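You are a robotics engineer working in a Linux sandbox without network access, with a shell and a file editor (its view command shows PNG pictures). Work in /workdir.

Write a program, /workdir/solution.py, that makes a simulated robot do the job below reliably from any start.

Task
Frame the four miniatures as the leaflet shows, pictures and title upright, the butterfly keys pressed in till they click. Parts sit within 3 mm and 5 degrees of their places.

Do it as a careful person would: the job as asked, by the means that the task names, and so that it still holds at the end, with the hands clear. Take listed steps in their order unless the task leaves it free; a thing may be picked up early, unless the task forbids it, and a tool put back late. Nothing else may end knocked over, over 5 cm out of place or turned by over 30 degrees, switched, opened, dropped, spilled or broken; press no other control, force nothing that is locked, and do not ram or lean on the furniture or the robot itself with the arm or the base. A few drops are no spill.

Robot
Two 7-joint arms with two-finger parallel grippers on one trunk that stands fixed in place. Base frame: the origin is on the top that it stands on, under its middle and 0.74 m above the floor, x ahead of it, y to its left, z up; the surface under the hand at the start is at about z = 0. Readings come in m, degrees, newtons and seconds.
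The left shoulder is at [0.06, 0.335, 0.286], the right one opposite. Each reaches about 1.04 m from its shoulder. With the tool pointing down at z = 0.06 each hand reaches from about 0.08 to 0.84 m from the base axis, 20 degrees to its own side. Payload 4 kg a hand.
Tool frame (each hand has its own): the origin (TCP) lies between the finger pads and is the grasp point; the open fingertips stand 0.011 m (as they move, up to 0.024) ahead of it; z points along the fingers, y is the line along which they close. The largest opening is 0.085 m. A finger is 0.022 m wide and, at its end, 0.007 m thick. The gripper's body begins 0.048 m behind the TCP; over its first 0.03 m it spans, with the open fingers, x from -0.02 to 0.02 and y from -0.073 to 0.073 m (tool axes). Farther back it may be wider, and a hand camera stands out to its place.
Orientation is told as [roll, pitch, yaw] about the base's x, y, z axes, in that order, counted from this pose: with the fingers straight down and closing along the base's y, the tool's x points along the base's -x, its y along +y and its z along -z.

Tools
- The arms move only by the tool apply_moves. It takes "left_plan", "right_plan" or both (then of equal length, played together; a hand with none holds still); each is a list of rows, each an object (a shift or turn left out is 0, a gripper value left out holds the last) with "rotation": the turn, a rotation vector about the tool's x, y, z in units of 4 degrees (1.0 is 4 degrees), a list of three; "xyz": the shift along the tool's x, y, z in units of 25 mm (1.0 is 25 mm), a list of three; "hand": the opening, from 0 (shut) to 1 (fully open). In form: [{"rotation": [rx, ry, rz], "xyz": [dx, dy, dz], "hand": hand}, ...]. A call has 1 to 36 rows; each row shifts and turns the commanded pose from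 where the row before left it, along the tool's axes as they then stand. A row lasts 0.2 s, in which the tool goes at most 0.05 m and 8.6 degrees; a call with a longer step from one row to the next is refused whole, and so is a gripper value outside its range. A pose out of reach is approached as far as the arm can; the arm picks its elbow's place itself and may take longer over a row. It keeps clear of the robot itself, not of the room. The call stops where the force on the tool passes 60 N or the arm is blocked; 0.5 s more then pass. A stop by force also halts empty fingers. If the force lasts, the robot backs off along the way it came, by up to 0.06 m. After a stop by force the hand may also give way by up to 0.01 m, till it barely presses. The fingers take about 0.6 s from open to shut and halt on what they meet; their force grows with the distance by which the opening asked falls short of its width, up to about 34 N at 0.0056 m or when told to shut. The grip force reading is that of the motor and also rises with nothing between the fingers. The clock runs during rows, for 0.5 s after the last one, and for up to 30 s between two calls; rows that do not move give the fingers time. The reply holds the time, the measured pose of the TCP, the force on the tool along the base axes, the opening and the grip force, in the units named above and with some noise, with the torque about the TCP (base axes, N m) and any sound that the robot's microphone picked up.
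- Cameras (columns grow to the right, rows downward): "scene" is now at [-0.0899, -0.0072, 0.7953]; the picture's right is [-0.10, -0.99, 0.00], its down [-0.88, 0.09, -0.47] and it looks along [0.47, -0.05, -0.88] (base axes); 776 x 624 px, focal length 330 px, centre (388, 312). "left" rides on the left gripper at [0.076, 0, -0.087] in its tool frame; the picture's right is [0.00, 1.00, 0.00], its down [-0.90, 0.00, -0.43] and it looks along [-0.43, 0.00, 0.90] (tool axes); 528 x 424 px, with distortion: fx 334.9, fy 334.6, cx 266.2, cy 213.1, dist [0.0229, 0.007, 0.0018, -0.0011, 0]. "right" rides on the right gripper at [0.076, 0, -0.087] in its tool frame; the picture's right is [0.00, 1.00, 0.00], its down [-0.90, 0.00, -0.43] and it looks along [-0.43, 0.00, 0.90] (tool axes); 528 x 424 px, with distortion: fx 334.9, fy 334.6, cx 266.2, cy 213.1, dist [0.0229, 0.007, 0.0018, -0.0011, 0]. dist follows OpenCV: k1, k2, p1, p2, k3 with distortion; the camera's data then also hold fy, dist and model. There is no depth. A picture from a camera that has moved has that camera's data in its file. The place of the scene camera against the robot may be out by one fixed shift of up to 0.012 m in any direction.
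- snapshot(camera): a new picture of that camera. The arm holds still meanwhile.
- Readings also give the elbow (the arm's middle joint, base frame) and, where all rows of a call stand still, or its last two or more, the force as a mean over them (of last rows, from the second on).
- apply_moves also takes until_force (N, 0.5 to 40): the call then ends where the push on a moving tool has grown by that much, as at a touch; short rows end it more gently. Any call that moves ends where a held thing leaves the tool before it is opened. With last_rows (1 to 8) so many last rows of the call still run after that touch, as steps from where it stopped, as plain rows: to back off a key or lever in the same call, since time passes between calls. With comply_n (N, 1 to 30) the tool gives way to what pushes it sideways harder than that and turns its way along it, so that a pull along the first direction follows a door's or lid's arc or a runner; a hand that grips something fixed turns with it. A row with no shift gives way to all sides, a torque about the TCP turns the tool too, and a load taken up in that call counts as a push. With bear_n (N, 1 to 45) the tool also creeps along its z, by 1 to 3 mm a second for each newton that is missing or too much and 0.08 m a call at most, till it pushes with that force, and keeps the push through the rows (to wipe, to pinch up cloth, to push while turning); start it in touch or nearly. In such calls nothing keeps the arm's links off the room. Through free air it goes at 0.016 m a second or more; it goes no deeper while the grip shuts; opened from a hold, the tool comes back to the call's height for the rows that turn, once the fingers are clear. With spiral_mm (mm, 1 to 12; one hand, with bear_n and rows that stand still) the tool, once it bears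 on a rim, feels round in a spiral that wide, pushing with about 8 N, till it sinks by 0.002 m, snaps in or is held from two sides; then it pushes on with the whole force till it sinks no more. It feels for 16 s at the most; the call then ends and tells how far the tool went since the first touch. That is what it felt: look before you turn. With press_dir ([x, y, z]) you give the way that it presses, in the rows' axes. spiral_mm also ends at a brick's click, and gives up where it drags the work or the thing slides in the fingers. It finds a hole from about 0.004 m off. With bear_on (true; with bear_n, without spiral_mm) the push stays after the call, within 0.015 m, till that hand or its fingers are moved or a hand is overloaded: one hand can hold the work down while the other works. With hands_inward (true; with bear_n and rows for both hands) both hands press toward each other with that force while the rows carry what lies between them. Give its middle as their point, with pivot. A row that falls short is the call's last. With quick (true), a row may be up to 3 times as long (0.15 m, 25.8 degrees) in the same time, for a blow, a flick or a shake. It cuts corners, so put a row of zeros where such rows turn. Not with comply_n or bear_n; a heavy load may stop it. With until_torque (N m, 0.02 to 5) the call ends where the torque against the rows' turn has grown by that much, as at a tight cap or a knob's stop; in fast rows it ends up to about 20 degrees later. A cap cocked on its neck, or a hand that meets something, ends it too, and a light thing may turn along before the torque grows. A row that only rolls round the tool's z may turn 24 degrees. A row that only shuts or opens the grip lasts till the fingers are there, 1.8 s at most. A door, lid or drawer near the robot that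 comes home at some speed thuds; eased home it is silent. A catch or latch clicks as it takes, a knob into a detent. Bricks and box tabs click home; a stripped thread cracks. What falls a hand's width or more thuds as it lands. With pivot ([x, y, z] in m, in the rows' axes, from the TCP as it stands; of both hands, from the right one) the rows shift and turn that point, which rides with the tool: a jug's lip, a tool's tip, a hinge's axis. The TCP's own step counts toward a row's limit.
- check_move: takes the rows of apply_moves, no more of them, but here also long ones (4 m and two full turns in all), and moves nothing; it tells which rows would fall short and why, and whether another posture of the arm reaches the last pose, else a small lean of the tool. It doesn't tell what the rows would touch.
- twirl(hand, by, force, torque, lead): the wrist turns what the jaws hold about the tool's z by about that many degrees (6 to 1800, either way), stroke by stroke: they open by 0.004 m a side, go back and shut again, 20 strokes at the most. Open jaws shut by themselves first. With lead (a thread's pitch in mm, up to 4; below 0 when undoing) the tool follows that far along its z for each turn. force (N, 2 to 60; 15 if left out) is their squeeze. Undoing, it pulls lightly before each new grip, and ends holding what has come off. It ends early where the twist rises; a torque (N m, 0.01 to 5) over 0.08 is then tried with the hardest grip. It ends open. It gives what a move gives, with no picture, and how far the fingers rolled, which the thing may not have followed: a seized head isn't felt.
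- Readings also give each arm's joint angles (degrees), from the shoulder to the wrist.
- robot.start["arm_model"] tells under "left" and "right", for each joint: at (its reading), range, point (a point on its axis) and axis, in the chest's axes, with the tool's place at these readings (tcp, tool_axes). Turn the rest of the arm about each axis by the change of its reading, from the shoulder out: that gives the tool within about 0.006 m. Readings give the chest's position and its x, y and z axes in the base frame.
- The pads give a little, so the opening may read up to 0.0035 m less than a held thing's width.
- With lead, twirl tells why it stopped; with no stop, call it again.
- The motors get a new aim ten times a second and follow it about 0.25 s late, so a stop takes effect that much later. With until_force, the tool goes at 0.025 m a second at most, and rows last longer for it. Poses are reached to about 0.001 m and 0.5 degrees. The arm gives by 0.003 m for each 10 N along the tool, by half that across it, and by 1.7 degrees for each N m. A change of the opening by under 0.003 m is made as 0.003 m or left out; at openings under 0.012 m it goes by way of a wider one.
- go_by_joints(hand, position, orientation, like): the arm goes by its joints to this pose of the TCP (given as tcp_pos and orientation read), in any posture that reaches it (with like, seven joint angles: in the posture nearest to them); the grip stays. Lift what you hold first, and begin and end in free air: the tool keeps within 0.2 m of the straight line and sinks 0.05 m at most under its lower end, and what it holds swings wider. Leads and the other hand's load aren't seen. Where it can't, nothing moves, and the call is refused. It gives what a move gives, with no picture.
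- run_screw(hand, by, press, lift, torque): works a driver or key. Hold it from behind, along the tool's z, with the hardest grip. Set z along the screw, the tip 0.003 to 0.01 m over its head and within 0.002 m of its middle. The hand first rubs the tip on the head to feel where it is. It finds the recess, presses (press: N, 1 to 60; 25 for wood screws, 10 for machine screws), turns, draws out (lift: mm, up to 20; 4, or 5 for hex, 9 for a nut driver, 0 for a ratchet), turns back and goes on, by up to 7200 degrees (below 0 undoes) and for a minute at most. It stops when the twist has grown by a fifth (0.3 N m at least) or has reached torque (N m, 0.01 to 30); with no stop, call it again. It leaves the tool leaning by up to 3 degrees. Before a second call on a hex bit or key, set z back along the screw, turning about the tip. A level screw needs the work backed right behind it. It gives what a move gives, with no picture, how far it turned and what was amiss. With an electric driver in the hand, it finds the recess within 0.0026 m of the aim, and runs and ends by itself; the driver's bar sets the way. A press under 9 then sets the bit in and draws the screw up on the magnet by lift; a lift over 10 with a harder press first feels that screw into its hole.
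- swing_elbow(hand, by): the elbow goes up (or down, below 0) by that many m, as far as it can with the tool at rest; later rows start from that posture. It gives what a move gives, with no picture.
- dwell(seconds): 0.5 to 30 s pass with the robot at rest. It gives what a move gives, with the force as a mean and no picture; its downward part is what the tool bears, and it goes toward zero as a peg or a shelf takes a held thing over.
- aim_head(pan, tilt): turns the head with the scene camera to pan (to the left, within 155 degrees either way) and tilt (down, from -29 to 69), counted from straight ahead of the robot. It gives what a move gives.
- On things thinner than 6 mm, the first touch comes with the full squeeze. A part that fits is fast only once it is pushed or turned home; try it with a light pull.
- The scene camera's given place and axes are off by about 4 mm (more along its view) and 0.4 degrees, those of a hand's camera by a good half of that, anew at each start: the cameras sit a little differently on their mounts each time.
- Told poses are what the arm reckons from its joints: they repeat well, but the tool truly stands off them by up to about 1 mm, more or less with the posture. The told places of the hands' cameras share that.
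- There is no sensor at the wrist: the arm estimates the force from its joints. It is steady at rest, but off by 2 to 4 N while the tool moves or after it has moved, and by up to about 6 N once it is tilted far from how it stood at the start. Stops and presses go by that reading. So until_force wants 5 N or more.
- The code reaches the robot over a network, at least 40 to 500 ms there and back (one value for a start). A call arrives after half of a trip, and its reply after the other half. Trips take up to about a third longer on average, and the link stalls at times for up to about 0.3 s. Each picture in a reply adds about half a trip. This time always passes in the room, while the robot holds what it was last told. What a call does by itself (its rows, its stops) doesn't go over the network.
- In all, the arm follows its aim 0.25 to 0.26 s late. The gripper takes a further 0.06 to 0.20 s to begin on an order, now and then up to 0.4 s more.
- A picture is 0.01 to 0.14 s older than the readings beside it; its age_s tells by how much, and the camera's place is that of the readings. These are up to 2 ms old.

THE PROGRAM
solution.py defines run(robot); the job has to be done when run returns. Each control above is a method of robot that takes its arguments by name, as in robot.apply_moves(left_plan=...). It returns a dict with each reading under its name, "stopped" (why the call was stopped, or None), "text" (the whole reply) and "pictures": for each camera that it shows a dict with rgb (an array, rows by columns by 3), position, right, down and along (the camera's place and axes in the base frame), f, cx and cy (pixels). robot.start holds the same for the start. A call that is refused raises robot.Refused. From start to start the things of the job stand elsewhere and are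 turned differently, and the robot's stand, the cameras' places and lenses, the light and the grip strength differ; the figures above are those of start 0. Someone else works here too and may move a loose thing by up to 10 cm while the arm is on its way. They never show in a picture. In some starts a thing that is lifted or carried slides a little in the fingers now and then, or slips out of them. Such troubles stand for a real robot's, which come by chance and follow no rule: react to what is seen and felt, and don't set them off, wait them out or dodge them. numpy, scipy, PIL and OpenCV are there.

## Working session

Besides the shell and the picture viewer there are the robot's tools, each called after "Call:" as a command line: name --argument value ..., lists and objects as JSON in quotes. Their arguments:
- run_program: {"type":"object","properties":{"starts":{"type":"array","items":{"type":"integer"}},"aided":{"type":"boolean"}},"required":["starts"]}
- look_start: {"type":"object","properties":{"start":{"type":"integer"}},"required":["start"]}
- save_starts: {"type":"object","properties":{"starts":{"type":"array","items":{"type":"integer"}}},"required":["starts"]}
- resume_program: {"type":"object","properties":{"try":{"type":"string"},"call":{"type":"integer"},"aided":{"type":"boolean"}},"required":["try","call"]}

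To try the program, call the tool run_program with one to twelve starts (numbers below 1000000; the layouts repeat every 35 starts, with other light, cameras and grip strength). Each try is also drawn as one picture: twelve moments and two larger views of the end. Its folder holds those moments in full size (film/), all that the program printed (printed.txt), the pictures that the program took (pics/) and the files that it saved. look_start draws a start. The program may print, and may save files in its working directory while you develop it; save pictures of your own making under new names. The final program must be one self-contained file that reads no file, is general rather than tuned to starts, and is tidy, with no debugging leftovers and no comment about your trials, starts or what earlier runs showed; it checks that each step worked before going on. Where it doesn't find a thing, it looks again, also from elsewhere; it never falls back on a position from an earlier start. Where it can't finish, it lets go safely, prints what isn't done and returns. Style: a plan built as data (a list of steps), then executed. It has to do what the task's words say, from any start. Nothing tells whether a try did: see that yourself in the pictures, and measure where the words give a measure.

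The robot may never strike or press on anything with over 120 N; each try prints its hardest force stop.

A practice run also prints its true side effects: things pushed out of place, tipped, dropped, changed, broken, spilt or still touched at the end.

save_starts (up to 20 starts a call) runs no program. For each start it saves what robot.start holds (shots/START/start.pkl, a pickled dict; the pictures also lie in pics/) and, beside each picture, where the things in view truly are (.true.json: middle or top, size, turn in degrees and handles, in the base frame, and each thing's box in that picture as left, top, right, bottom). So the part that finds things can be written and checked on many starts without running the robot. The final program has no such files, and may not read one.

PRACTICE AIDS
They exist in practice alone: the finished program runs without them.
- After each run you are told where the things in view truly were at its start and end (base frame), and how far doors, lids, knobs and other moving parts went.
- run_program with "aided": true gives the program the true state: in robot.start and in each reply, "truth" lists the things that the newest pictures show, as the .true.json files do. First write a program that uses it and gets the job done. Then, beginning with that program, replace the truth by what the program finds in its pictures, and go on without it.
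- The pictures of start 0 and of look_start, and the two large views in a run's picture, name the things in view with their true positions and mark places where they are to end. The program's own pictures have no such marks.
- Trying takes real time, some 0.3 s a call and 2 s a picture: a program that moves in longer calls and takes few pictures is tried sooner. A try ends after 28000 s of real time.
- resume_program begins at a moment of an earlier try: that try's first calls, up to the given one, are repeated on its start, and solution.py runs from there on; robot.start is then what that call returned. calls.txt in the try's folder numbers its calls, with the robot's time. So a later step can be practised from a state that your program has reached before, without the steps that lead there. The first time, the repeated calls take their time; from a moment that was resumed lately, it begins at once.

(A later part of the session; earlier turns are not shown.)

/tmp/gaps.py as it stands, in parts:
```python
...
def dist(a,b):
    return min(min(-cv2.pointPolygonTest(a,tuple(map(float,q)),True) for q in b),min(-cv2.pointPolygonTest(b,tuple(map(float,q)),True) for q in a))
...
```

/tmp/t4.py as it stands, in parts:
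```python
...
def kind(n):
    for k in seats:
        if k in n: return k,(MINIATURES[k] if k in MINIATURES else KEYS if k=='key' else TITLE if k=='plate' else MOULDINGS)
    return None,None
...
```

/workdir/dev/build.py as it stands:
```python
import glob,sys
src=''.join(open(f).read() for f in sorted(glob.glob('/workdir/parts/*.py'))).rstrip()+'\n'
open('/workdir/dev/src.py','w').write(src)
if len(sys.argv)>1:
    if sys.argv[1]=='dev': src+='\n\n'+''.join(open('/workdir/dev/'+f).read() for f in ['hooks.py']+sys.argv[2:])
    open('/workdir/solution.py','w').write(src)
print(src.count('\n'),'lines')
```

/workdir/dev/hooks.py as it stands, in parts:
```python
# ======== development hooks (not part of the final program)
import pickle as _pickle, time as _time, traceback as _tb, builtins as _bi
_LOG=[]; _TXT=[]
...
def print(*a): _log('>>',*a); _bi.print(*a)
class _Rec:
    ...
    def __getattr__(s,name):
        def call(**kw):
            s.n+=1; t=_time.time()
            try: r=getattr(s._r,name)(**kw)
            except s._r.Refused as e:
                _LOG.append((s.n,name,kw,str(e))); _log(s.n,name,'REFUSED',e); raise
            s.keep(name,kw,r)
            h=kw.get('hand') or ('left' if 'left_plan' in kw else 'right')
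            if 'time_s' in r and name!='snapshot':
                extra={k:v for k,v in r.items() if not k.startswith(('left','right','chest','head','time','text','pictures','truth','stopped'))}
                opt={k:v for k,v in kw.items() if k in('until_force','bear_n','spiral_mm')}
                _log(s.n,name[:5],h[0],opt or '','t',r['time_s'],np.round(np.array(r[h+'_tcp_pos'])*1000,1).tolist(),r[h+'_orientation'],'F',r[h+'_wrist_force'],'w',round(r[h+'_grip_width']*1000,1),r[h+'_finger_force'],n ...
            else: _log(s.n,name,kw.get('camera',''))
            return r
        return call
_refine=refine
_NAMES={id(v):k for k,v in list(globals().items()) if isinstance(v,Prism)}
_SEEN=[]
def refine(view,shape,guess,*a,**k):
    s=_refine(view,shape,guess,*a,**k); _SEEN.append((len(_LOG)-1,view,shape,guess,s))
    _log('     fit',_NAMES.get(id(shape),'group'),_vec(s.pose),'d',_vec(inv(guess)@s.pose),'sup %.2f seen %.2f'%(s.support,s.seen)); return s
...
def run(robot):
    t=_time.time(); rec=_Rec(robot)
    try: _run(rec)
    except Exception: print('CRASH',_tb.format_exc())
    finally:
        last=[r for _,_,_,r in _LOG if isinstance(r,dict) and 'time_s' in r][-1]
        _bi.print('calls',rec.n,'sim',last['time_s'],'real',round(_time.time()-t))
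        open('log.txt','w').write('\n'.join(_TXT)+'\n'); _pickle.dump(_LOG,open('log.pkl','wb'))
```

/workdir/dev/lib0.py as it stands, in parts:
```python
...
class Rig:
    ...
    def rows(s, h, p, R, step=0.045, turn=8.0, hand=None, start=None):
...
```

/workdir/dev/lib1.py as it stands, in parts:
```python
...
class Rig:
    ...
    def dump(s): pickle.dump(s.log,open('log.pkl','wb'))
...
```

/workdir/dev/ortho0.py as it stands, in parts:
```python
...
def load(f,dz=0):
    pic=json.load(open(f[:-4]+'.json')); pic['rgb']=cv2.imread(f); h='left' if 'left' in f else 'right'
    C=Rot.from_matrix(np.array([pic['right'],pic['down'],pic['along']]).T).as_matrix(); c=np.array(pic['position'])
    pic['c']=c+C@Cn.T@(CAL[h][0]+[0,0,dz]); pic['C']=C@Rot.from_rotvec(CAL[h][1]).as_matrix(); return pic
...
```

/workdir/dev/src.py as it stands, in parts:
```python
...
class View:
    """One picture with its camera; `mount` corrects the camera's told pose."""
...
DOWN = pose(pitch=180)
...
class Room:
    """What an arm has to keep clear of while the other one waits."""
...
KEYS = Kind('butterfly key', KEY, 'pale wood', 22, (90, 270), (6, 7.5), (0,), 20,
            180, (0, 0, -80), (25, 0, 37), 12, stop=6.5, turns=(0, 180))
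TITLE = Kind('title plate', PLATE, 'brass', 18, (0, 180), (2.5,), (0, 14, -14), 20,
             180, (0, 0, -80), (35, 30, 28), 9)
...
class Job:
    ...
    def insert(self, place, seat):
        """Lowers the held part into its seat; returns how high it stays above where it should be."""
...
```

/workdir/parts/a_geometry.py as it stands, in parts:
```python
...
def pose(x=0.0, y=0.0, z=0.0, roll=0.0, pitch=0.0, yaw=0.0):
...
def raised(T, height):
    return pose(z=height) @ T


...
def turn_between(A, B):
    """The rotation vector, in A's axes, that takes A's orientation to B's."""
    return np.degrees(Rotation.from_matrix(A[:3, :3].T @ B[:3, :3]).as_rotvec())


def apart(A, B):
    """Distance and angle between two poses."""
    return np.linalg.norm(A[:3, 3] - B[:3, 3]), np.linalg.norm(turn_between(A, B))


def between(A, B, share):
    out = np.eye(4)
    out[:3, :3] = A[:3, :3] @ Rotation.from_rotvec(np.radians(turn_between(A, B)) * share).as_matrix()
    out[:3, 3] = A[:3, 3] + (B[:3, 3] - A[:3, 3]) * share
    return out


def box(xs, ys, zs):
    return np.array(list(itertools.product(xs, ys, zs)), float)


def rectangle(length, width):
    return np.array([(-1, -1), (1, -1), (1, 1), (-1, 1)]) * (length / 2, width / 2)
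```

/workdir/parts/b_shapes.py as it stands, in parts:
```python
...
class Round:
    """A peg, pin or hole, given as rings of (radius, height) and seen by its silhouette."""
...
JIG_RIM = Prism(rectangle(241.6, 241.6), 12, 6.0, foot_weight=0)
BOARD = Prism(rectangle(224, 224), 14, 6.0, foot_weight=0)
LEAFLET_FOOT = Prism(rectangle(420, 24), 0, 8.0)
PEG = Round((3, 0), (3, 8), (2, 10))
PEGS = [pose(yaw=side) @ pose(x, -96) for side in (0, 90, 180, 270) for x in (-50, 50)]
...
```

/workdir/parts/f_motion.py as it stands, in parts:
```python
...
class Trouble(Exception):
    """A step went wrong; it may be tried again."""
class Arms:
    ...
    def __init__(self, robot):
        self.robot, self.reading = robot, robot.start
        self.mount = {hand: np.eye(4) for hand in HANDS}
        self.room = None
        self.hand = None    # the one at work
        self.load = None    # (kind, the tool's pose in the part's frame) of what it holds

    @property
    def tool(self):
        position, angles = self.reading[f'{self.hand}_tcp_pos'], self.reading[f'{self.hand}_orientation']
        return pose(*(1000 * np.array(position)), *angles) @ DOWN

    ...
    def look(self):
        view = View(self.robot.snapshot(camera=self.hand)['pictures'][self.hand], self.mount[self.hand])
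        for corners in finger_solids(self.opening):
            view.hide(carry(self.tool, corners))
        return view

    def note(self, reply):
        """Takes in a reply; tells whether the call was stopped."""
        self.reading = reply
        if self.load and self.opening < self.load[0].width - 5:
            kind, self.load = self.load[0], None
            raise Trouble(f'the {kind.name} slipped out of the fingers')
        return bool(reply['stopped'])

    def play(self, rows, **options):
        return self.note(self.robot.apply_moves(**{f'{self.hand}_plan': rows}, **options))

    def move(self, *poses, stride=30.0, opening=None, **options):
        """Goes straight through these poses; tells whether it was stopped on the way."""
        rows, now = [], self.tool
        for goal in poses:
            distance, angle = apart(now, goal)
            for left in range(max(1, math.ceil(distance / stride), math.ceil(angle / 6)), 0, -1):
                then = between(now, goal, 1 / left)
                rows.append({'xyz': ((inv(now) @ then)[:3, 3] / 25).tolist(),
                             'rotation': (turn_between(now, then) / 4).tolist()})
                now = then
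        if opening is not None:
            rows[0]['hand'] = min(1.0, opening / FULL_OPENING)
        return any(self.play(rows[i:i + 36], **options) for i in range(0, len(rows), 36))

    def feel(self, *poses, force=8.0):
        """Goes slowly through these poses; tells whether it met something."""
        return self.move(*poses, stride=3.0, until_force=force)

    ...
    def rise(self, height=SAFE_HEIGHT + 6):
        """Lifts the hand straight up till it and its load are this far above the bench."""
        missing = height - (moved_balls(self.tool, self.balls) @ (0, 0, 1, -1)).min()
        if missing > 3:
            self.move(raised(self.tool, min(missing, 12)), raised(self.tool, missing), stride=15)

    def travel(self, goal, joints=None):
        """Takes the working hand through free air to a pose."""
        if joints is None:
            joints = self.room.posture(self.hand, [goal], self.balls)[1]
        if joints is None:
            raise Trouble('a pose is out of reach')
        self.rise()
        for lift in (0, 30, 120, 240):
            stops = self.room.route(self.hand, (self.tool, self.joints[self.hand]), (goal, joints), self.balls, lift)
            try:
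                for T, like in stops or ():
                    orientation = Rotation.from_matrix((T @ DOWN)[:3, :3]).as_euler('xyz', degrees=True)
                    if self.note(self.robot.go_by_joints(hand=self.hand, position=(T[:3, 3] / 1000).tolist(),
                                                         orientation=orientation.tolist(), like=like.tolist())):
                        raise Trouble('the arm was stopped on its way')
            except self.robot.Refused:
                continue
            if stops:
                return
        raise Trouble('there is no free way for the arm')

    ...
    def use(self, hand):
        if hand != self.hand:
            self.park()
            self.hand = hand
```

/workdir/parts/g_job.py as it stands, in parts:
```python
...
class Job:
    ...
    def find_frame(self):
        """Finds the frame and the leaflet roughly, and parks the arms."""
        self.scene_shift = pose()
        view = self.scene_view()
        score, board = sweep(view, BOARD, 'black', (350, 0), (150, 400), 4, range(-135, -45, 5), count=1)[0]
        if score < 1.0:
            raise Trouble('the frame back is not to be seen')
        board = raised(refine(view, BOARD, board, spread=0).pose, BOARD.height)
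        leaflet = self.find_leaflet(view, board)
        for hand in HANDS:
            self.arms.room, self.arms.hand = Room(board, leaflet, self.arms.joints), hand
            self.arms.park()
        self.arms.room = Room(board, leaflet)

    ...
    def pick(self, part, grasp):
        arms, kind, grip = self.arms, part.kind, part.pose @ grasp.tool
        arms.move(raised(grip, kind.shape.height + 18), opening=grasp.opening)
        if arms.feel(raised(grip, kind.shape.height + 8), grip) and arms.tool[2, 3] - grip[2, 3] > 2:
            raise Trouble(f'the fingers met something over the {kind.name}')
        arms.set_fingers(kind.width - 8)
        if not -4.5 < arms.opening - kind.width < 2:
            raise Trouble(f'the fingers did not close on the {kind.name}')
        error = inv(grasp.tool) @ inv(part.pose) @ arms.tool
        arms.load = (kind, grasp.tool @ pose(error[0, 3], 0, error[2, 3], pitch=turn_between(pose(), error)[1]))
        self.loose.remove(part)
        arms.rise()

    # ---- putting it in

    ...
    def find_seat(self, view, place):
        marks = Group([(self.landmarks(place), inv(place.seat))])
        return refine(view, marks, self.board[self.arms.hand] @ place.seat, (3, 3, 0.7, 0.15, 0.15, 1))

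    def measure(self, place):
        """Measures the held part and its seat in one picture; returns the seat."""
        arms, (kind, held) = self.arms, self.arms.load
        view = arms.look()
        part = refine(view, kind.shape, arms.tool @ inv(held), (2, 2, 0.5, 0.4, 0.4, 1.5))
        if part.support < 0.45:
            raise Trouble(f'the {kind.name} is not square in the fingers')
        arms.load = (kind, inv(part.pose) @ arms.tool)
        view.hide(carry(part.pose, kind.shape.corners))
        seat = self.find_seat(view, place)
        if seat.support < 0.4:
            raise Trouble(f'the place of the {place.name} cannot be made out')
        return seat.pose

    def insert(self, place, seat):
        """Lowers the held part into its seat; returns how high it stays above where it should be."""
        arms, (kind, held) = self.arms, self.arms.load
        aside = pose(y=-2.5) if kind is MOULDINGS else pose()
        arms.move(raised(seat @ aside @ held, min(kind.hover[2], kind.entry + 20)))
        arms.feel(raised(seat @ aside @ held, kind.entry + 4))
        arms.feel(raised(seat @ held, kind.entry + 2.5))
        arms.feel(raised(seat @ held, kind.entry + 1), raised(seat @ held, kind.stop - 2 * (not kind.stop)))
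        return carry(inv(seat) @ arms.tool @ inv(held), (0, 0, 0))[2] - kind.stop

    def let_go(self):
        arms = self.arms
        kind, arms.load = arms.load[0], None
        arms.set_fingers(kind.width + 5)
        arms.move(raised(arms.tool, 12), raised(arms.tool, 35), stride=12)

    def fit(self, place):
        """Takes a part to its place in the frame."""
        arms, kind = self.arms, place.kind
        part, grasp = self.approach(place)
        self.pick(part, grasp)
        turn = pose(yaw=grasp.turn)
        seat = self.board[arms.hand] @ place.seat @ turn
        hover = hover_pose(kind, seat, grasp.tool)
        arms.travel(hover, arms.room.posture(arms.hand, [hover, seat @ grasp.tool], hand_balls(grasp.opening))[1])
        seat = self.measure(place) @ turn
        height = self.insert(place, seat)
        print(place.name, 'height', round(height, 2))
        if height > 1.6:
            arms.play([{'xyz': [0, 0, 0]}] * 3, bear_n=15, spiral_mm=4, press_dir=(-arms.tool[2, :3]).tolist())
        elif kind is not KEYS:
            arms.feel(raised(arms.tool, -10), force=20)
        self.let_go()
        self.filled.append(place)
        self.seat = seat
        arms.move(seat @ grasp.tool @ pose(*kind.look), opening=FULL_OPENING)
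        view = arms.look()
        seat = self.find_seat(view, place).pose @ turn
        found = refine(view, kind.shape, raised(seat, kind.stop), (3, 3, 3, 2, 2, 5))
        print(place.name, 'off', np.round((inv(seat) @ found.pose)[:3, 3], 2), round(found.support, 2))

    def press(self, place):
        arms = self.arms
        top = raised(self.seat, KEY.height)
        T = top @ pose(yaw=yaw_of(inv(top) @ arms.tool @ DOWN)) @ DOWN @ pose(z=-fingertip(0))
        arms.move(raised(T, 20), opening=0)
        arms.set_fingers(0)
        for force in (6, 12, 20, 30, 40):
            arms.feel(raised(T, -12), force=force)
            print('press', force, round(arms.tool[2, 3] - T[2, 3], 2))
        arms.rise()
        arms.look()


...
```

View /workdir/runs/007_start0/film.png

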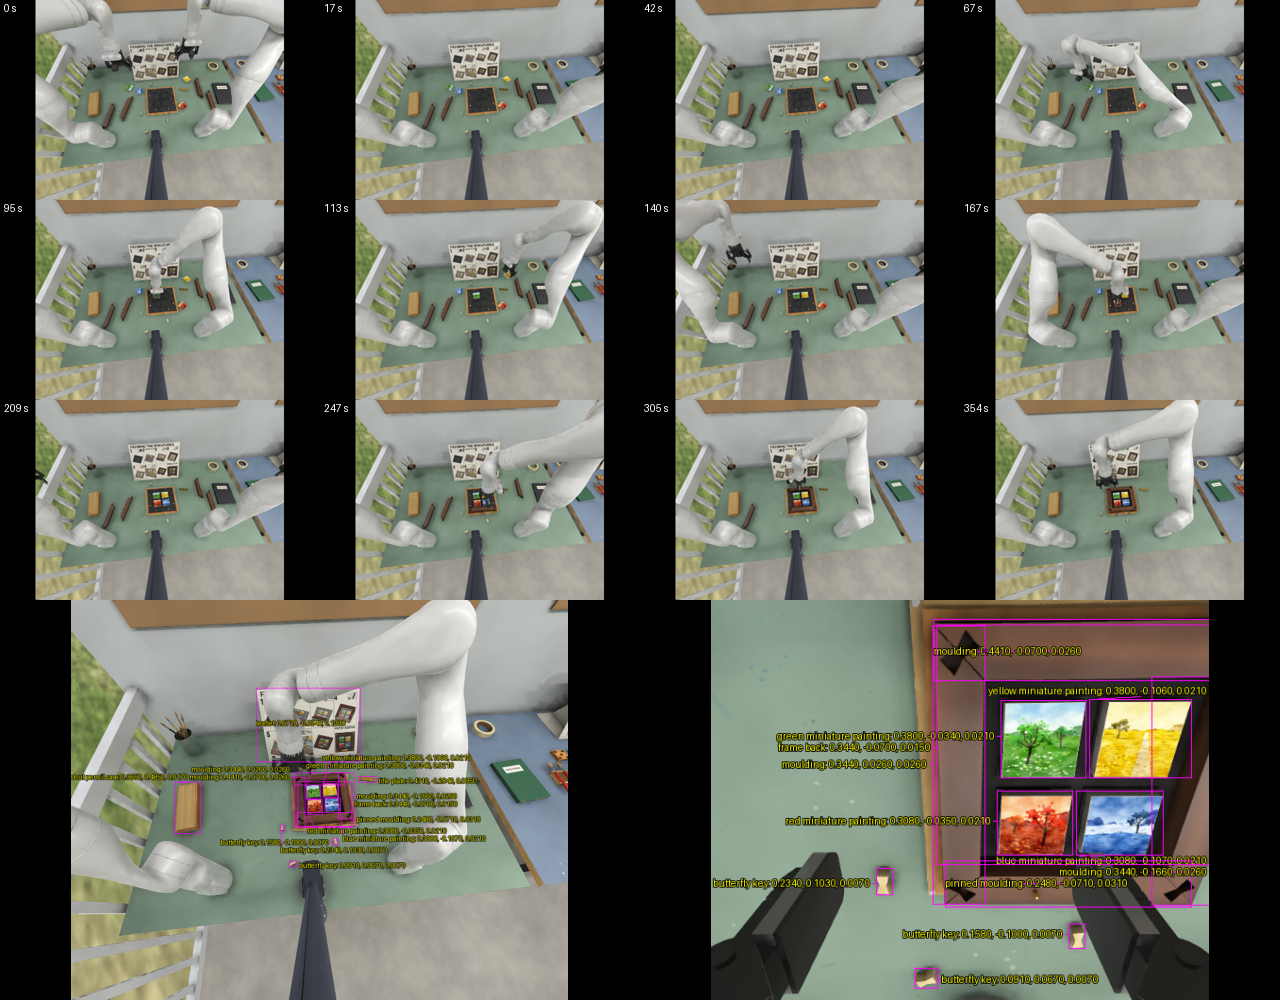

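```bash
cd /workdir; cat > /tmp/track.py <<'E'
import sys; sys.path.insert(0,'/workdir/dev')
from util import *
E=[];pairs=[]
for d in sys.argv[1:]:
  L=pickle.load(open(d+'/log.pkl','rb')); cmd={}; prev=None
  for n,name,kw,r in L:
    if isinstance(r,str) or name in('snapshot','start'): continue
    h=kw.get('hand') or('left' if 'left_plan' in kw else 'right')
    M=pose(*np.array(r[h+'_tcp_pos'])*1000,*r[h+'_orientation'])@DOWN
    if name=='go_by_joints': cmd[h]=pose(*np.array(kw['position'])*1000,*kw['orientation'])@DOWN; tag='J'
    elif name=='apply_moves' and h in cmd:
        A=cmd[h]
        for row in kw[h+'_plan']:
            D=np.eye(4); D[:3,3]=np.array(row.get('xyz',[0,0,0]))*25; D[:3,:3]=Rotation.from_rotvec(np.radians(np.array(row.get('rotation',[0,0,0]))*4)).as_matrix(); cmd[h]=cmd[h]@D
        tag='%s%4.0f'%('F' if 'until_force' in kw else 'M',apart(A,cmd[h])[0])
        if r['stopped'] or 'bear_n' in kw: 
            if len(E)<70: print(n,h[0],tag,'STOP',(r['stopped'] or '')[:400])
            del cmd[h]; prev=None; continue
    else: continue
    e=M[:3,3]-cmd[h][:3,3]; a=cmd[h][:3,:3]@turn_between(cmd[h],M)
    if len(E)<70: print(n,h[0],tag,e,a,r[h+'_wrist_force'])
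    E.append((tag[0],e,a))
    if prev is not None and tag[0]=='F' and abs(r[h+'_wrist_force'][2])<3.5: pairs.append((prev,e))
    prev=e
for t in 'JMF': print(t,np.sqrt(np.mean([e**2 for k,e,a in E if k==t],0)),np.sqrt(np.mean([a**2 for k,e,a in E if k==t],0)))
p=np.array(pairs); print(len(p),'rho',(p[:,0,:2]*p[:,1,:2]).sum()/(p[:,0,:2]**2).sum())
E
python3 /tmp/track.py runs/007_start0
```

```text
2 l J [-0.69 -0.18  0.2 ] [-0.2  -0.25 -0.2 ] [1.4, 0.6, 0.1]
3 r J [-0.69  0.08  0.  ] [-0.09 -0.03 -0.2 ] [0.4, -0.6, -0.9]
4 l J [ 0.46 -0.16 -0.6 ] [-0.01  0.27  0.12] [0.5, 2.0, -1.0]
5 l J [-0.21  0.31 -0.8 ] [0.1  0.1  0.11] [0.6, 1.3, -0.4]
7 l J [-0.01  0.39  0.1 ] [-0.1  -0.1   0.11] [0.6, 2.1, -1.7]
9 l J [0.04 0.42 0.55] [-0.04  0.    0.04] [-0.6, -1.4, -1.8]
10 l J [-0.09  0.02  0.8 ] [-0.16 -0.15  0.  ] [1.8, -0.3, -1.4]
12 r J [0.02 0.48 0.2 ] [-0.04 -0.01 -0.01] [-2.0, 0.1, -0.6]
13 r J [-0.13 -0.3   0.1 ] [-0.1  -0.1   0.15] [-2.1, 1.6, -0.5]
15 r J [0.17 0.34 0.  ] [ 0.2  -0.   -0.25] [-0.2, -0.4, 0.1]
17 r J [ 0.09 -0.02 -0.3 ] [0.13 0.06 0.08] [-1.0, -0.5, -0.5]
19 r J [ 0.55  0.07 -0.21] [-0.    0.22  0.02] [-1.0, 2.0, -2.8]
21 r M  65 [ 0.1  -0.18 -0.31] [-0.31  0.05 -0.09] [-0.5, -0.5, -1.4]
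22 r F  30 [-0.21  0.01 -0.71] [-0.09 -0.18 -0.2 ] [-0.3, 0.9, -1.2]
23 r M   0 [-0.11  0.01 -0.01] [-0.   -0.22 -0.2 ] [0.0, 0.4, -0.6]
24 r M  60 [-0.55  0.51 -0.35] [-0.   -0.22 -0.1 ] [-0.3, 0.4, -0.2]
25 r J [ 0.14  0.2  -0.6 ] [ 0.1  -0.1   0.04] [-3.5, 0.7, -2.5]
27 r M  31 [ 0.31  0.35 -0.38] [-0.1  -0.09 -0.05] [-1.7, -0.6, -2.1]
28 r F  16 [ 0.15 -0.18 -0.25] [-0.31  0.02 -0.05] [-0.2, 0.4, -1.2]
29 r F   2 [ 0.47  0.3  -0.32] [-0.01  0.03 -0.14] [-0.2, 0.4, -1.6]
30 r F   7 [ 0.68 -0.11  2.8 ] [0.19 0.14 0.26] [0.8, -0.6, 5.1]
31 r F  10 STOP stopped in row 4 (right hand): the force on the tool changed by as much as was asked; the commanded pose now lies on the row's line, as far along as the tool got
36 r J [-0.41 -0.78 -0.3 ] [ 0.14 -0.26  0.14] [-1.9, 1.0, -0.5]
38 r M  65 [-0.19  0.21 -0.1 ] [-0.18  0.13  0.18] [-2.0, -0.6, 1.1]
39 r F  30 [ 0.05  0.34 -0.4 ] [-0.04 -0.13  0.11] [-2.3, 1.0, -0.6]
40 r M   0 [-0.05  0.44 -0.4 ] [-0.04 -0.13  0.11] [-2.5, 1.2, -0.3]
41 r M  60 [-0.39  0.18  0.  ] [-0.04 -0.13  0.11] [-1.1, 2.0, -2.0]
42 r J [-0.33 -0.4   0.  ] [-0.2  -0.1   0.04] [-0.7, 0.2, -1.8]
44 r M  32 [ 0.3  -0.06  0.38] [ 0.03 -0.01  0.23] [-0.2, -1.7, -0.4]
45 r F  16 [-0.03  0.1   0.17] [ 0.27  0.08 -0.09] [-1.1, 0.0, -2.1]
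46 r F   1 [ 0.04 -0.14  0.25] [ 0.   -0.22  0.1 ] [-0.7, 0.0, -2.2]
47 r F   8 STOP stopped in row 3 (right hand): the force on the tool changed by as much as was asked; the commanded pose now lies on the row's line, as far along as the tool got
53 r J [ 0.05 -0.18  0.3 ] [ 0.13 -0.19 -0.08] [1.0, -1.1, -1.3]
54 r J [-0.49  0.28  0.2 ] [-0.06 -0.13 -0.2 ] [0.5, -0.9, -2.6]
55 l J [ 0.09 -0.28 -0.4 ] [ 0.21 -0.08  0.01] [-1.0, 0.7, -2.0]
56 l J [-0.29  0.07 -0.6 ] [0.11 0.2  0.07] [0.9, 0.0, -1.5]
58 l M  64 [ 0.62 -0.16  0.1 ] [ 0.14 -0.02  0.07] [-0.4, 1.4, -1.3]
59 l F  31 [-0.44 -0.44 -0.9 ] [ 0.18 -0.25  0.08] [-0.2, 1.0, 0.1]
60 l M   0 [ 0.16 -0.44 -0.6 ] [ 0.17  0.11 -0.02] [-0.1, 0.2, 0.6]
61 l M  60 [ 0.18 -0.12 -0.2 ] [ 0.17  0.11 -0.02] [1.0, -0.2, -3.0]
62 l J [-0.09 -0.25  0.5 ] [0.2  0.2  0.25] [-0.4, -1.2, -1.4]
64 l M  32 [-0.09 -0.17 -0.05] [ 0.21 -0.1  -0.22] [-0.8, 0.0, -1.6]
65 l F  15 [-0.05  0.35 -0.19] [ 0.22 -0.3  -0.1 ] [0.7, -0.6, -0.5]
66 l F   1 [ 0.26  0.02 -0.04] [0.23 0.1  0.13] [0.1, -0.8, -1.2]
67 l F   8 STOP stopped in row 3 (left hand): the force on the tool changed by as much as was asked; the commanded pose now lies on the row's line, as far along as the tool got
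73 l J [-0.02  0.05  0.3 ] [-0.11 -0.19 -0.04] [-1.8, -1.1, -0.1]
75 l M  65 [-0.08  0.22 -0.8 ] [-0.09  0.31 -0.21] [-0.9, 0.2, -1.2]
76 l F  29 [ 0.08  0.08 -0.7 ] [-0.1   0.21  0.02] [-0.4, 0.7, -1.0]
77 l M   0 [ 0.28  0.18 -0.3 ] [-0.1   0.21  0.12] [-0.8, 0.7, -0.9]
78 l M  60 [-0.11 -0.12 -0.2 ] [-0.1   0.21  0.12] [-0.4, 1.7, 0.1]
79 l J [0.04 0.45 0.5 ] [ 0.2   0.1  -0.05] [0.3, 1.4, -2.6]
81 l M  31 [-0.38  0.63 -0.52] [0.18 0.02 0.21] [0.9, 0.7, -0.4]
82 l F  15 [-0.15 -0.04 -0.74] [ 0.17 -0.07 -0.03] [-0.8, 1.0, -0.6]
83 l F   1 [ 0.28  0.53 -0.26] [ 0.16 -0.15 -0.27] [-0.5, 0.8, -0.1]
84 l F   8 [1.13 0.23 2.12] [ 0.04 -0.23 -0.01] [-0.3, 2.5, 3.4]
85 l F  10 STOP stopped in row 4 (left hand): the force on the tool changed by as much as was asked; the commanded pose now lies on the row's line, as far along as the tool got
90 l J [-0.34  0.11  0.1 ] [-0.19 -0.25 -0.01] [-1.5, -0.3, -0.9]
92 l J [-0.27  0.06  0.1 ] [-0.19  0.02 -0.09] [-0.2, -1.5, -1.4]
93 l J [-0.52 -0.07  0.2 ] [-0.15  0.01  0.11] [0.0, -0.9, -1.6]
94 l J [ 0.21  0.52 -0.2 ] [-0.03 -0.09 -0.1 ] [0.2, -0.8, -0.6]
95 r J [-0.07  0.48 -0.4 ] [0.   0.1  0.08] [-1.2, 0.5, -1.1]
97 r M  93 [-0.49 -0.23 -0.25] [-0.    0.   -0.05] [-0.4, 1.2, 0.2]
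98 r F  40 [-0.26  0.29  0.25] [ 0.09 -0.1  -0.18] [-1.2, -0.6, -1.8]
99 r M   0 [-0.36  0.19  0.35] [ 0.09 -0.2  -0.18] [-0.1, -0.4, -1.5]
100 r M  60 [-0.38 -0.31  0.15] [ 0.09 -0.1  -0.18] [-0.4, -0.1, -0.7]
101 r J [ 0.58 -0.16  0.1 ] [ 0.11 -0.14  0.13] [-0.6, -1.1, -2.2]
102 r J [ 0.42 -0.39  0.1 ] [-0.1   0.    0.34] [-1.9, 1.3, -0.5]
104 r M  57 [-0.73 -0.15  0.12] [-0.23 -0.08  0.25] [-1.1, -0.1, -1.2]
105 r F  16 [-0.74 -0.24 -0.49] [ 0.04 -0.07  0.16] [-1.8, 1.0, -1.1]
106 r F   3 [-0.08  0.16 -0.3 ] [-0.09 -0.05  0.07] [-1.7, 1.0, -1.1]
107 r F  15 [ 0.39 -0.27  1.89] [-0.22 -0.03 -0.02] [-1.9, -0.1, 3.6]
108 r F  10 STOP stopped in row 4 (right hand): the force on the tool changed by as much as was asked; the commanded pose now lies on the row's line, as far along as the tool got
113 r J [-0.32 -0.19 -0.3 ] [ 0.06 -0.13  0.07] [-0.8, 1.5, -2.1]
115 r M  91 [-0.2   0.27 -0.22] [ 0.03 -0.22 -0.09] [-2.1, 0.4, 0.1]
116 r F  40 [-1.02  0.16  0.18] [-0.03  0.22 -0.24] [-0.2, -1.6, -1.3]
J [0.31 0.32 0.36] [0.13 0.15 0.13]
M [0.4  0.3  0.42] [0.12 0.15 0.16]
F [0.42 0.28 0.88] [0.16 0.15 0.15]
25 rho 0.20561018303061296
```

```bash
cd /workdir; sed -n '150,215p' runs/007_start0/log.txt | cut -c1-185; python3 - <<'E'
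import pickle
L=pickle.load(open('/workdir/runs/007_start0/log.pkl','rb'))
print([r for n,_,_,r in L if n==31][0]['text'])
E
```

```text
     fit MOULDING [404.12, -490.09, -0.0, 0.0, -0.0, -2.24] d [2.22, 2.59, -0.0, 0.0, -0.0, 0.76] sup 0.41 seen 0.55
97 apply r  t 217.8 [295.3, -487.4, 71.2] [0.0, 0.1, 178.0] F [-0.4, 1.2, 0.2] w 44.9 0.0 [-66, 30, -42, 134, 43, 30, -13]  
98 apply r {'until_force': 8.0} t 221.4 [295.8, -486.2, 31.6] [-0.1, 0.1, 178.0] F [-1.2, -0.6, -1.8] w 44.9 0.1 [-56, 35, -30, 136, 53, 21, -22]  
99 apply r  t 223.5 [295.7, -486.3, 31.7] [-0.1, 0.2, 178.0] F [-0.1, -0.4, -1.5] w 32.0 33.6 [-56, 35, -30, 136, 53, 21, -22]  
100 apply r  t 225.3 [295.9, -486.7, 91.5] [-0.1, 0.1, 178.0] F [-0.4, -0.1, -0.7] w 32.0 33.2 [-69, 27, -46, 132, 37, 33, -7]  
101 go_by r  t 230.1 [368.8, -292.5, 100.4] [2.5, -1.8, 133.5] F [-0.6, -1.1, -2.2] w 32.0 33.3 [-25, 29, -43, 124, 30, 41, -85]  
102 go_by r  t 234.3 [298.4, -63.3, 93.2] [0.0, 0.1, 90.0] F [-1.9, 1.3, -0.5] w 32.0 33.5 [49, 26, 2, 120, -1, 34, -137]  
103 snapshot right
     fit MOULDING [297.41, -53.04, 60.78, 0.01, -0.09, -89.95] d [-0.09, -0.99, -0.73, 0.01, -0.19, 0.05] sup 0.87 seen 0.48
     fit group [248.24, -68.35, 14.02, 0.03, 0.04, -90.36] d [0.74, 0.29, 0.02, 0.03, 0.04, -0.02] sup 0.94 seen 0.20
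104 apply r  t 236.0 [245.4, -78.1, 76.4] [-0.1, 0.1, 89.5] F [-1.1, -0.1, -1.2] w 32.0 33.8 [55, 24, 2, 130, -2, 26, -142]  
105 apply r {'until_force': 8.0} t 238.0 [246.6, -78.7, 59.8] [0.0, -0.3, 89.5] F [-1.8, 1.0, -1.1] w 32.0 33.6 [54, 27, 2, 130, -2, 22, -141]  
106 apply r {'until_force': 8.0} t 239.0 [249.8, -78.3, 59.1] [0.0, 0.1, 89.5] F [-1.7, 1.0, -1.1] w 32.0 32.6 [54, 28, 2, 130, -2, 23, -141]  
107 apply r {'until_force': 8.0} t 241.0 [249.6, -79.1, 46.6] [0.0, 0.1, 89.5] F [-1.9, -0.1, 3.6] w 32.0 33.5 [54, 30, 2, 131, -2, 20, -141]  
>> pinned moulding height 0.17
108 apply r {'until_force': 20} t 242.6 [249.5, -79.0, 46.3] [0.1, 0.1, 89.5] F [-1.9, -0.1, -0.6] w 32.0 32.6 [54, 30, 2, 130, -3, 20, -140] stopped in row 4 (right hand): the force on
109 apply r  t 244.2 [249.6, -79.1, 46.4] [0.0, -0.1, 89.5] F [-1.6, 0.3, -1.1] w 37.3 0.0 [54, 30, 2, 131, -3, 20, -140]  
110 apply r  t 245.6 [248.7, -79.6, 81.8] [0.0, -0.1, 89.5] F [-0.6, -0.1, -1.2] w 37.3 0.0 [55, 24, 3, 129, -3, 27, -140]  
111 apply r  t 247.2 [248.5, -93.1, 175.3] [-0.1, -0.3, 89.5] F [-0.2, 0.8, -2.2] w 85.1 0.0 [55, 10, 4, 124, -1, 46, -140]  
112 snapshot right
     fit group [248.12, -68.62, 13.66, -0.03, 0.03, -90.25] d [1.01, 0.17, -0.34, -0.03, 0.03, 0.09] sup 0.86 seen 0.67
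     fit MOULDING [248.15, -69.21, 17.18, -0.1, -0.95, -90.5] d [0.59, 0.03, 3.52, -0.07, -0.98, -0.25] sup 0.84 seen 1.00
>> pinned moulding off [0.59 0.03 3.52] 0.84
113 go_by r  t 252.0 [320.3, 211.8, 160.8] [-0.1, 0.1, 160.7] F [-0.8, 1.5, -2.1] w 85.1 0.0 [54, 49, -23, 63, 18, 72, -94]  
114 snapshot right
     fit MOULDING [296.96, 221.9, 0.0, -0.0, 0.0, -19.74] d [-0.64, 1.49, 0.0, -0.0, 0.0, 1.26] sup 0.81 seen 1.00
     fit MOULDING [260.61, 347.83, -0.0, 0.0, 0.0, 164.86] d [0.78, -1.34, -0.0, 0.0, 0.0, -0.14] sup 0.63 seen 0.85
     fit MOULDING [401.27, 184.6, -0.0, 0.0, 0.0, 160.59] d [1.58, 0.16, -0.0, 0.0, 0.0, -1.41] sup 0.43 seen 0.55
115 apply r  t 255.2 [306.3, 218.9, 71.2] [0.0, 0.1, 160.1] F [-2.1, 0.4, 0.1] w 45.3 0.1 [55, 54, -22, 68, 20, 61, -99]  
116 apply r {'until_force': 8.0} t 258.8 [305.4, 218.4, 31.5] [0.2, -0.4, 160.1] F [-0.2, -1.6, -1.3] w 45.3 0.0 [56, 58, -21, 70, 21, 57, -99]  
117 apply r  t 260.6 [305.5, 218.4, 31.9] [0.2, -0.4, 160.1] F [-0.3, -1.6, -1.3] w 32.0 33.3 [56, 58, -21, 70, 21, 56, -99]  
118 apply r  t 262.5 [306.1, 218.2, 92.0] [0.2, -0.4, 160.1] F [-0.9, 0.3, -1.7] w 32.0 33.2 [55, 53, -22, 67, 19, 63, -97]  
119 go_by r  t 265.8 [338.7, -114.4, 93.1] [-0.1, 0.1, 179.5] F [-0.8, 2.1, -2.4] w 32.0 33.8 [8, 32, -40, 120, 33, 39, -71]  
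120 snapshot right
     fit MOULDING [330.34, -113.6, 60.43, 0.08, -0.22, -0.36] d [0.56, 0.67, -0.7, -0.02, 0.28, 0.14] sup 0.83 seen 0.48
     fit group [343.6, -164.8, 14.35, 0.06, 0.04, -0.33] d [0.23, -0.61, 0.36, 0.06, 0.04, 0.02] sup 0.84 seen 0.31
121 apply r  t 267.4 [352.0, -167.7, 76.3] [0.0, -0.4, 179.7] F [-1.9, 2.4, -3.3] w 32.0 33.4 [1, 32, -38, 124, 35, 34, -64]  
122 apply r {'until_force': 8.0} t 269.4 [351.9, -168.7, 61.5] [0.1, 0.1, 179.6] F [-1.2, 2.3, -1.0] w 32.0 33.4 [4, 34, -35, 126, 38, 31, -67]  
123 apply r {'until_force': 8.0} t 270.6 [352.4, -165.1, 59.8] [-0.5, -0.4, 179.7] F [-2.6, 1.6, -1.9] w 32.0 33.3 [3, 34, -35, 125, 38, 31, -67]  
124 apply r {'until_force': 8.0} t 272.9 [352.2, -165.5, 47.2] [0.1, -0.1, 179.2] F [-0.2, 0.5, 0.0] w 32.0 33.1 [6, 36, -32, 126, 40, 29, -70] stopped in row 6 (right hand): the force 
>> right moulding height 0.2
125 apply r {'until_force': 20} t 274.6 [352.0, -165.5, 47.0] [0.1, 0.0, 179.2] F [-0.7, 0.9, -1.1] w 32.0 33.4 [6, 36, -32, 126, 40, 29, -70] stopped in row 4 (right hand): the force o
126 apply r  t 275.9 [352.0, -165.4, 47.0] [0.1, 0.0, 179.2] F [-0.7, 0.9, -0.9] w 37.3 0.0 [6, 36, -32, 126, 40, 29, -70]  
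127 apply r  t 277.3 [351.4, -165.7, 82.2] [0.1, 0.1, 179.2] F [-1.4, 0.5, -1.4] w 37.3 0.0 [2, 31, -37, 124, 34, 35, -64]  
128 apply r  t 278.9 [369.3, -164.4, 175.3] [0.0, -0.1, 179.6] F [-0.3, 0.2, -0.7] w 85.1 0.0 [-9, 23, -48, 114, 22, 52, -51]  
129 snapshot right
     fit group [343.55, -164.77, 14.07, 0.05, -0.01, -0.49] d [0.18, -0.58, 0.07, 0.05, -0.01, -0.14] sup 0.79 seen 0.75
     fit MOULDING [344.09, -164.88, 14.95, 0.11, 0.04, -0.88] d [0.54, -0.11, 0.88, 0.07, 0.05, -0.4] sup 0.83 seen 1.00
>> right moulding off [ 0.54 -0.11  0.88] 0.83
130 go_by r  t 282.5 [459.8, -414.6, 160.7] [-0.2, -0.2, 177.6] F [-0.8, -0.3, -0.5] w 85.1 0.1 [-41, 30, -41, 105, 24, 54, -13]  
131 snapshot right
     fit MOULDING [435.16, -417.89, -0.0, 0.0, -0.0, -2.7] d [0.11, 0.08, -0.0, 0.0, -0.0, 0.3] sup 0.73 seen 1.00
     fit MOULDING [548.7, -423.18, -0.0, -0.0, 0.0, 177.64] d [1.22, -1.49, -0.0, -0.0, 0.0, 0.64] sup 0.45 seen 0.53
132 apply r  t 285.6 [445.6, -418.1, 71.4] [0.3, 0.1, 177.6] F [-1.1, -0.9, 0.9] w 45.3 0.0 [-37, 37, -34, 114, 33, 39, -21]  
133 apply r {'until_force': 8.0} t 289.1 [445.2, -419.0, 31.0] [-0.1, 0.2, 177.1] F [2.3, -1.0, -0.4] w 45.3 0.0 [-34, 41, -29, 116, 37, 32, -25]  
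134 apply r  t 291.0 [445.2, -419.1, 31.2] [-0.1, 0.3, 177.1] F [1.3, -0.5, -1.1] w 32.0 33.4 [-34, 41, -29, 116, 37, 32, -25]  
135 apply r  t 292.7 [445.3, -419.3, 90.9] [-0.1, 0.3, 177.1] F [0.0, -1.4, -2.5] w 32.0 32.5 [-38, 35, -36, 113, 30, 41, -18]  
136 go_by r  t 296.1 [389.7, -73.7, 92.8] [0.2, 0.0, -90.3] F [-0.3, 0.7, -1.2] w 32.0 33.3 [15, 36, -34, 109, 28, 44, 25]  
137 snapshot right
     fit MOULDING [389.32, -82.8, 61.09, -0.23, 0.25, 89.61] d [1.15, 0.44, -0.55, -0.03, -0.05, -0.09] sup 0.85 seen 0.49
     fit group [440.33, -69.79, 13.87, -0.01, 0.02, 89.62] d [-1.02, -0.39, -0.13, -0.01, 0.02, -0.04] sup 0.97 seen 0.25
138 apply r  t 297.8 [444.4, -60.9, 75.8] [-0.2, 0.1, -90.4] F [-3.0, -0.5, -2.9] w 32.0 33.1 [14, 43, -32, 99, 29, 47, 30]  
139 apply r {'until_force': 8.0} t 299.8 [442.3, -60.9, 59.0] [-0.1, 0.2, -90.4] F [-1.5, 0.9, -0.3] w 32.0 33.5 [15, 44, -31, 100, 30, 44, 28]  
140 apply r {'until_force': 8.0} t 300.8 [441.1, -60.9, 58.9] [-0.1, 0.2, -90.4] F [-1.7, 0.5, -0.5] w 32.0 33.2 [15, 44, -31, 100, 30, 44, 28]  
141 apply r {'until_force': 8.0} t 303.1 [440.7, -60.2, 46.1] [-0.1, 0.2, -89.9] F [-1.2, -0.7, 0.9] w 32.0 33.0 [16, 45, -30, 101, 31, 43, 28] stopped in row 6 (right hand): the force 
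>> top moulding height 0.49
time_s: 96.9
left_tcp_pos: [0.1932, 0.6967, 0.3698]
left_orientation: [0.1, -0.1, -110.1]
left_wrist_force: [1.4, -0.7, -1.3]
left_torque: [0.17, 0.07, 0.05]
left_grip_width: 0.0851
left_finger_force: 0.0
left_joint angles: [-66.9, 10.4, 4.2, 83.3, -0.9, 86.4, 1.3]
left_elbow: [0.0848, 0.403, 0.7001]
right_tcp_pos: [0.3801, -0.0329, 0.039]
right_orientation: [0.1, -0.9, 0.2]
right_wrist_force: [-0.4, 0.7, -0.1]
right_torque: [0.03, 0.27, 0.01]
right_grip_width: 0.0559
right_finger_force: 33.4
right_joint angles: [23.5, 43.2, -29.4, 107.8, 34.6, 37.5, 105.9]
right_elbow: [0.324, -0.2219, 0.595]
right joints allow a turn about the tool's z of: [360.0, -100.0]
chest position: [-0.0002, -0.0, 0.2859]
chest axes: [[1.0, 0.0, 0.0], [0.0, 1.0, 0.0], [0.0, 0.0, 1.0]]
head pan, tilt: [-5.9, 62.1]
stopped in row 4 (right hand): the force on the tool changed by as much as was asked; the commanded pose now lies on the row's line, as far along as the tool got
```

```bash
cd /workdir; cat > dev/ed.py <<'E'
def sub(f,*pairs):
    f='/workdir/'+f; s=open(f).read()
    for a,b in zip(pairs[::2],pairs[1::2]):
        assert s.count(a)==1,(f,s.count(a),a); s=s.replace(a,b)
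    open(f,'w').write(s)
def cut(f,a,b,new):
    f='/workdir/'+f; s=open(f).read(); assert s.count(a)==1,(f,a,s.count(a)); i=s.index(a); j=s.index(b,i+1) if b else len(s)
    open(f,'w').write(s[:i]+new+s[j:])
E
python3 - <<'E'
import sys; sys.path.insert(0,'/workdir/dev')
from ed import *
sub('parts/b_shapes.py',"rectangle(224, 224), 14,","rectangle(224, 224), 15,","Round((3, 0), (3, 8), (2, 10))","Round((3, 0), (3, 7), (2, 9))")
sub('parts/f_motion.py',"        self.hand = None    # the one at work\n","        self.hand = None    # the one at work\n        self.aim = None     # its commanded pose, from which rows count\n",
"        rows, now = [], self.tool\n","        rows, path = [], [self.aim]\n",
"""            distance, angle = apart(now, goal)
""","""            distance, angle = apart(path[-1], goal)
""",
"""                then = between(now, goal, 1 / left)
""","""                now, then = path[-1], between(path[-1], goal, 1 / left)
""","                now = then\n","                path.append(then)\n",
"""        return any(self.play(rows[i:i + 36], **options) for i in range(0, len(rows), 36))
""","""        for first in range(0, len(rows), 36):
            if self.play(rows[first:first + 36], **options):
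                if 'as much as was asked' in self.reading['stopped']:
                    self.aim = nearest_on(path[first:first + 37], self.tool[:3, 3])
                return True
        self.aim = path[-1]
        return False
""",
"        self.reading = reply\n","        self.reading = reply\n        if reply['stopped']:\n            self.aim = self.tool\n",
"self.move(raised(self.tool, min(missing, 12)), raised(self.tool, missing), stride=15)","self.move(raised(self.aim, min(missing, 12)), raised(self.aim, missing), stride=15)",
"                        raise Trouble('the arm was stopped on its way')\n","                        raise Trouble('the arm was stopped on its way')\n                    self.aim = T\n",
"            self.hand = hand\n","            self.hand = hand\n            self.aim = self.tool\n")
sub('parts/a_geometry.py',"def box(",'''def nearest_on(path, point):
    """The pose on a chain of poses that lies nearest to a point."""
    poses = [between(A, B, share) for A, B in zip(path, path[1:]) for share in np.linspace(0, 1, 13)]
    return min(poses, key=lambda T: math.dist(T[:3, 3], point))


def box(''')
sub('parts/g_job.py',"            self.arms.room, self.arms.hand = Room(board, leaflet, self.arms.joints), hand\n","            self.arms.room = Room(board, leaflet, self.arms.joints)\n            self.arms.use(hand)\n",
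"(2, 2, 0.5, 0.4, 0.4, 1.5)","(2, 2, 0.15, 0.2, 0.2, 1.5)",
"""        arms.feel(raised(seat @ aside @ held, kind.entry + 4))
        arms.feel(raised(seat @ held, kind.entry + 2.5))
        arms.feel(raised(seat @ held, kind.entry + 1), raised(seat @ held, kind.stop - 2 * (not kind.stop)))
""","""        arms.feel(raised(seat @ aside @ held, kind.entry + 4), raised(seat @ held, kind.entry + 3),
                  raised(seat @ held, kind.stop or -4))
""",
"arms.move(raised(arms.tool, 12), raised(arms.tool, 35), stride=12)","arms.move(raised(arms.aim, 12), raised(arms.aim, 35), stride=12)",
"""press_dir=(-arms.tool[2, :3]).tolist())
        elif kind is not KEYS:
            arms.feel(raised(arms.tool, -10), force=20)
""","""press_dir=(-arms.tool[2, :3]).tolist())
            arms.aim = arms.tool
            print(arms.reading['text'][-300:])
        elif kind is TITLE:
            arms.feel(raised(arms.aim, -10), force=20)
""",
"        seat = self.find_seat(view, place).pose @ turn\n","",
"        for force in (6, 12, 20, 30, 40):\n            arms.feel(raised(T, -12), force=force)\n            print('press', force, round(arms.tool[2, 3] - T[2, 3], 2))\n",
"        for force in (6, 12, 20, 30, 40):\n            arms.feel(raised(T, -16), force=force)\n            print('press', force, round(arms.tool[2, 3] - T[2, 3], 2), arms.reading['text'].split('head pan')[1][20:].replace('the commanded pose now lies on the row', '')[:200])\n",
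"        arms.rise()\n        arms.look()\n","        arms.move(raised(T, 50), opening=85)\n        arms.look()\n")
sub('dev/hooks.py',"if isinstance(v,Prism)}","if isinstance(v,(Prism,Round))}\ndef _spec(s):\n    return _NAMES.get(id(s)) or ([(_spec(m),T) for m,T in s.members] if isinstance(s,Group) else ('round',s.rings))",
"_SEEN.append((len(_LOG)-1,view,shape,guess,s))","_SEEN.append(dict(n=view.n,cam=view.pose,free=np.packbits(view.free),shape=_spec(shape),guess=guess,args=a,kw=k,pose=s.pose,support=s.support,seen=s.seen,who=_sys._getframe(1).f_code.co_name))",
"builtins as _bi","builtins as _bi, sys as _sys",
"_refine=refine\n","_refine=refine\n_vinit=View.__init__\ndef _vi(s,*a,**k): _vinit(s,*a,**k); s.n=_LOG[-1][0]\nView.__init__=_vi\n",
"_pickle.dump(_LOG,open('log.pkl','wb'))","_pickle.dump(_LOG,open('log.pkl','wb')); _pickle.dump(_SEEN,open('fits.pkl','wb'))",
"r['stopped'] or '',extra or '')","(r['stopped'] or '').replace('the force on the tool changed by as much as was asked; the commanded pose now lies on the row\\'s line, as far along as the tool got','touch'),extra or '')")
E
python3 dev/build.py dev; python3 -c "import solution"
```

```text
1166 lines
```

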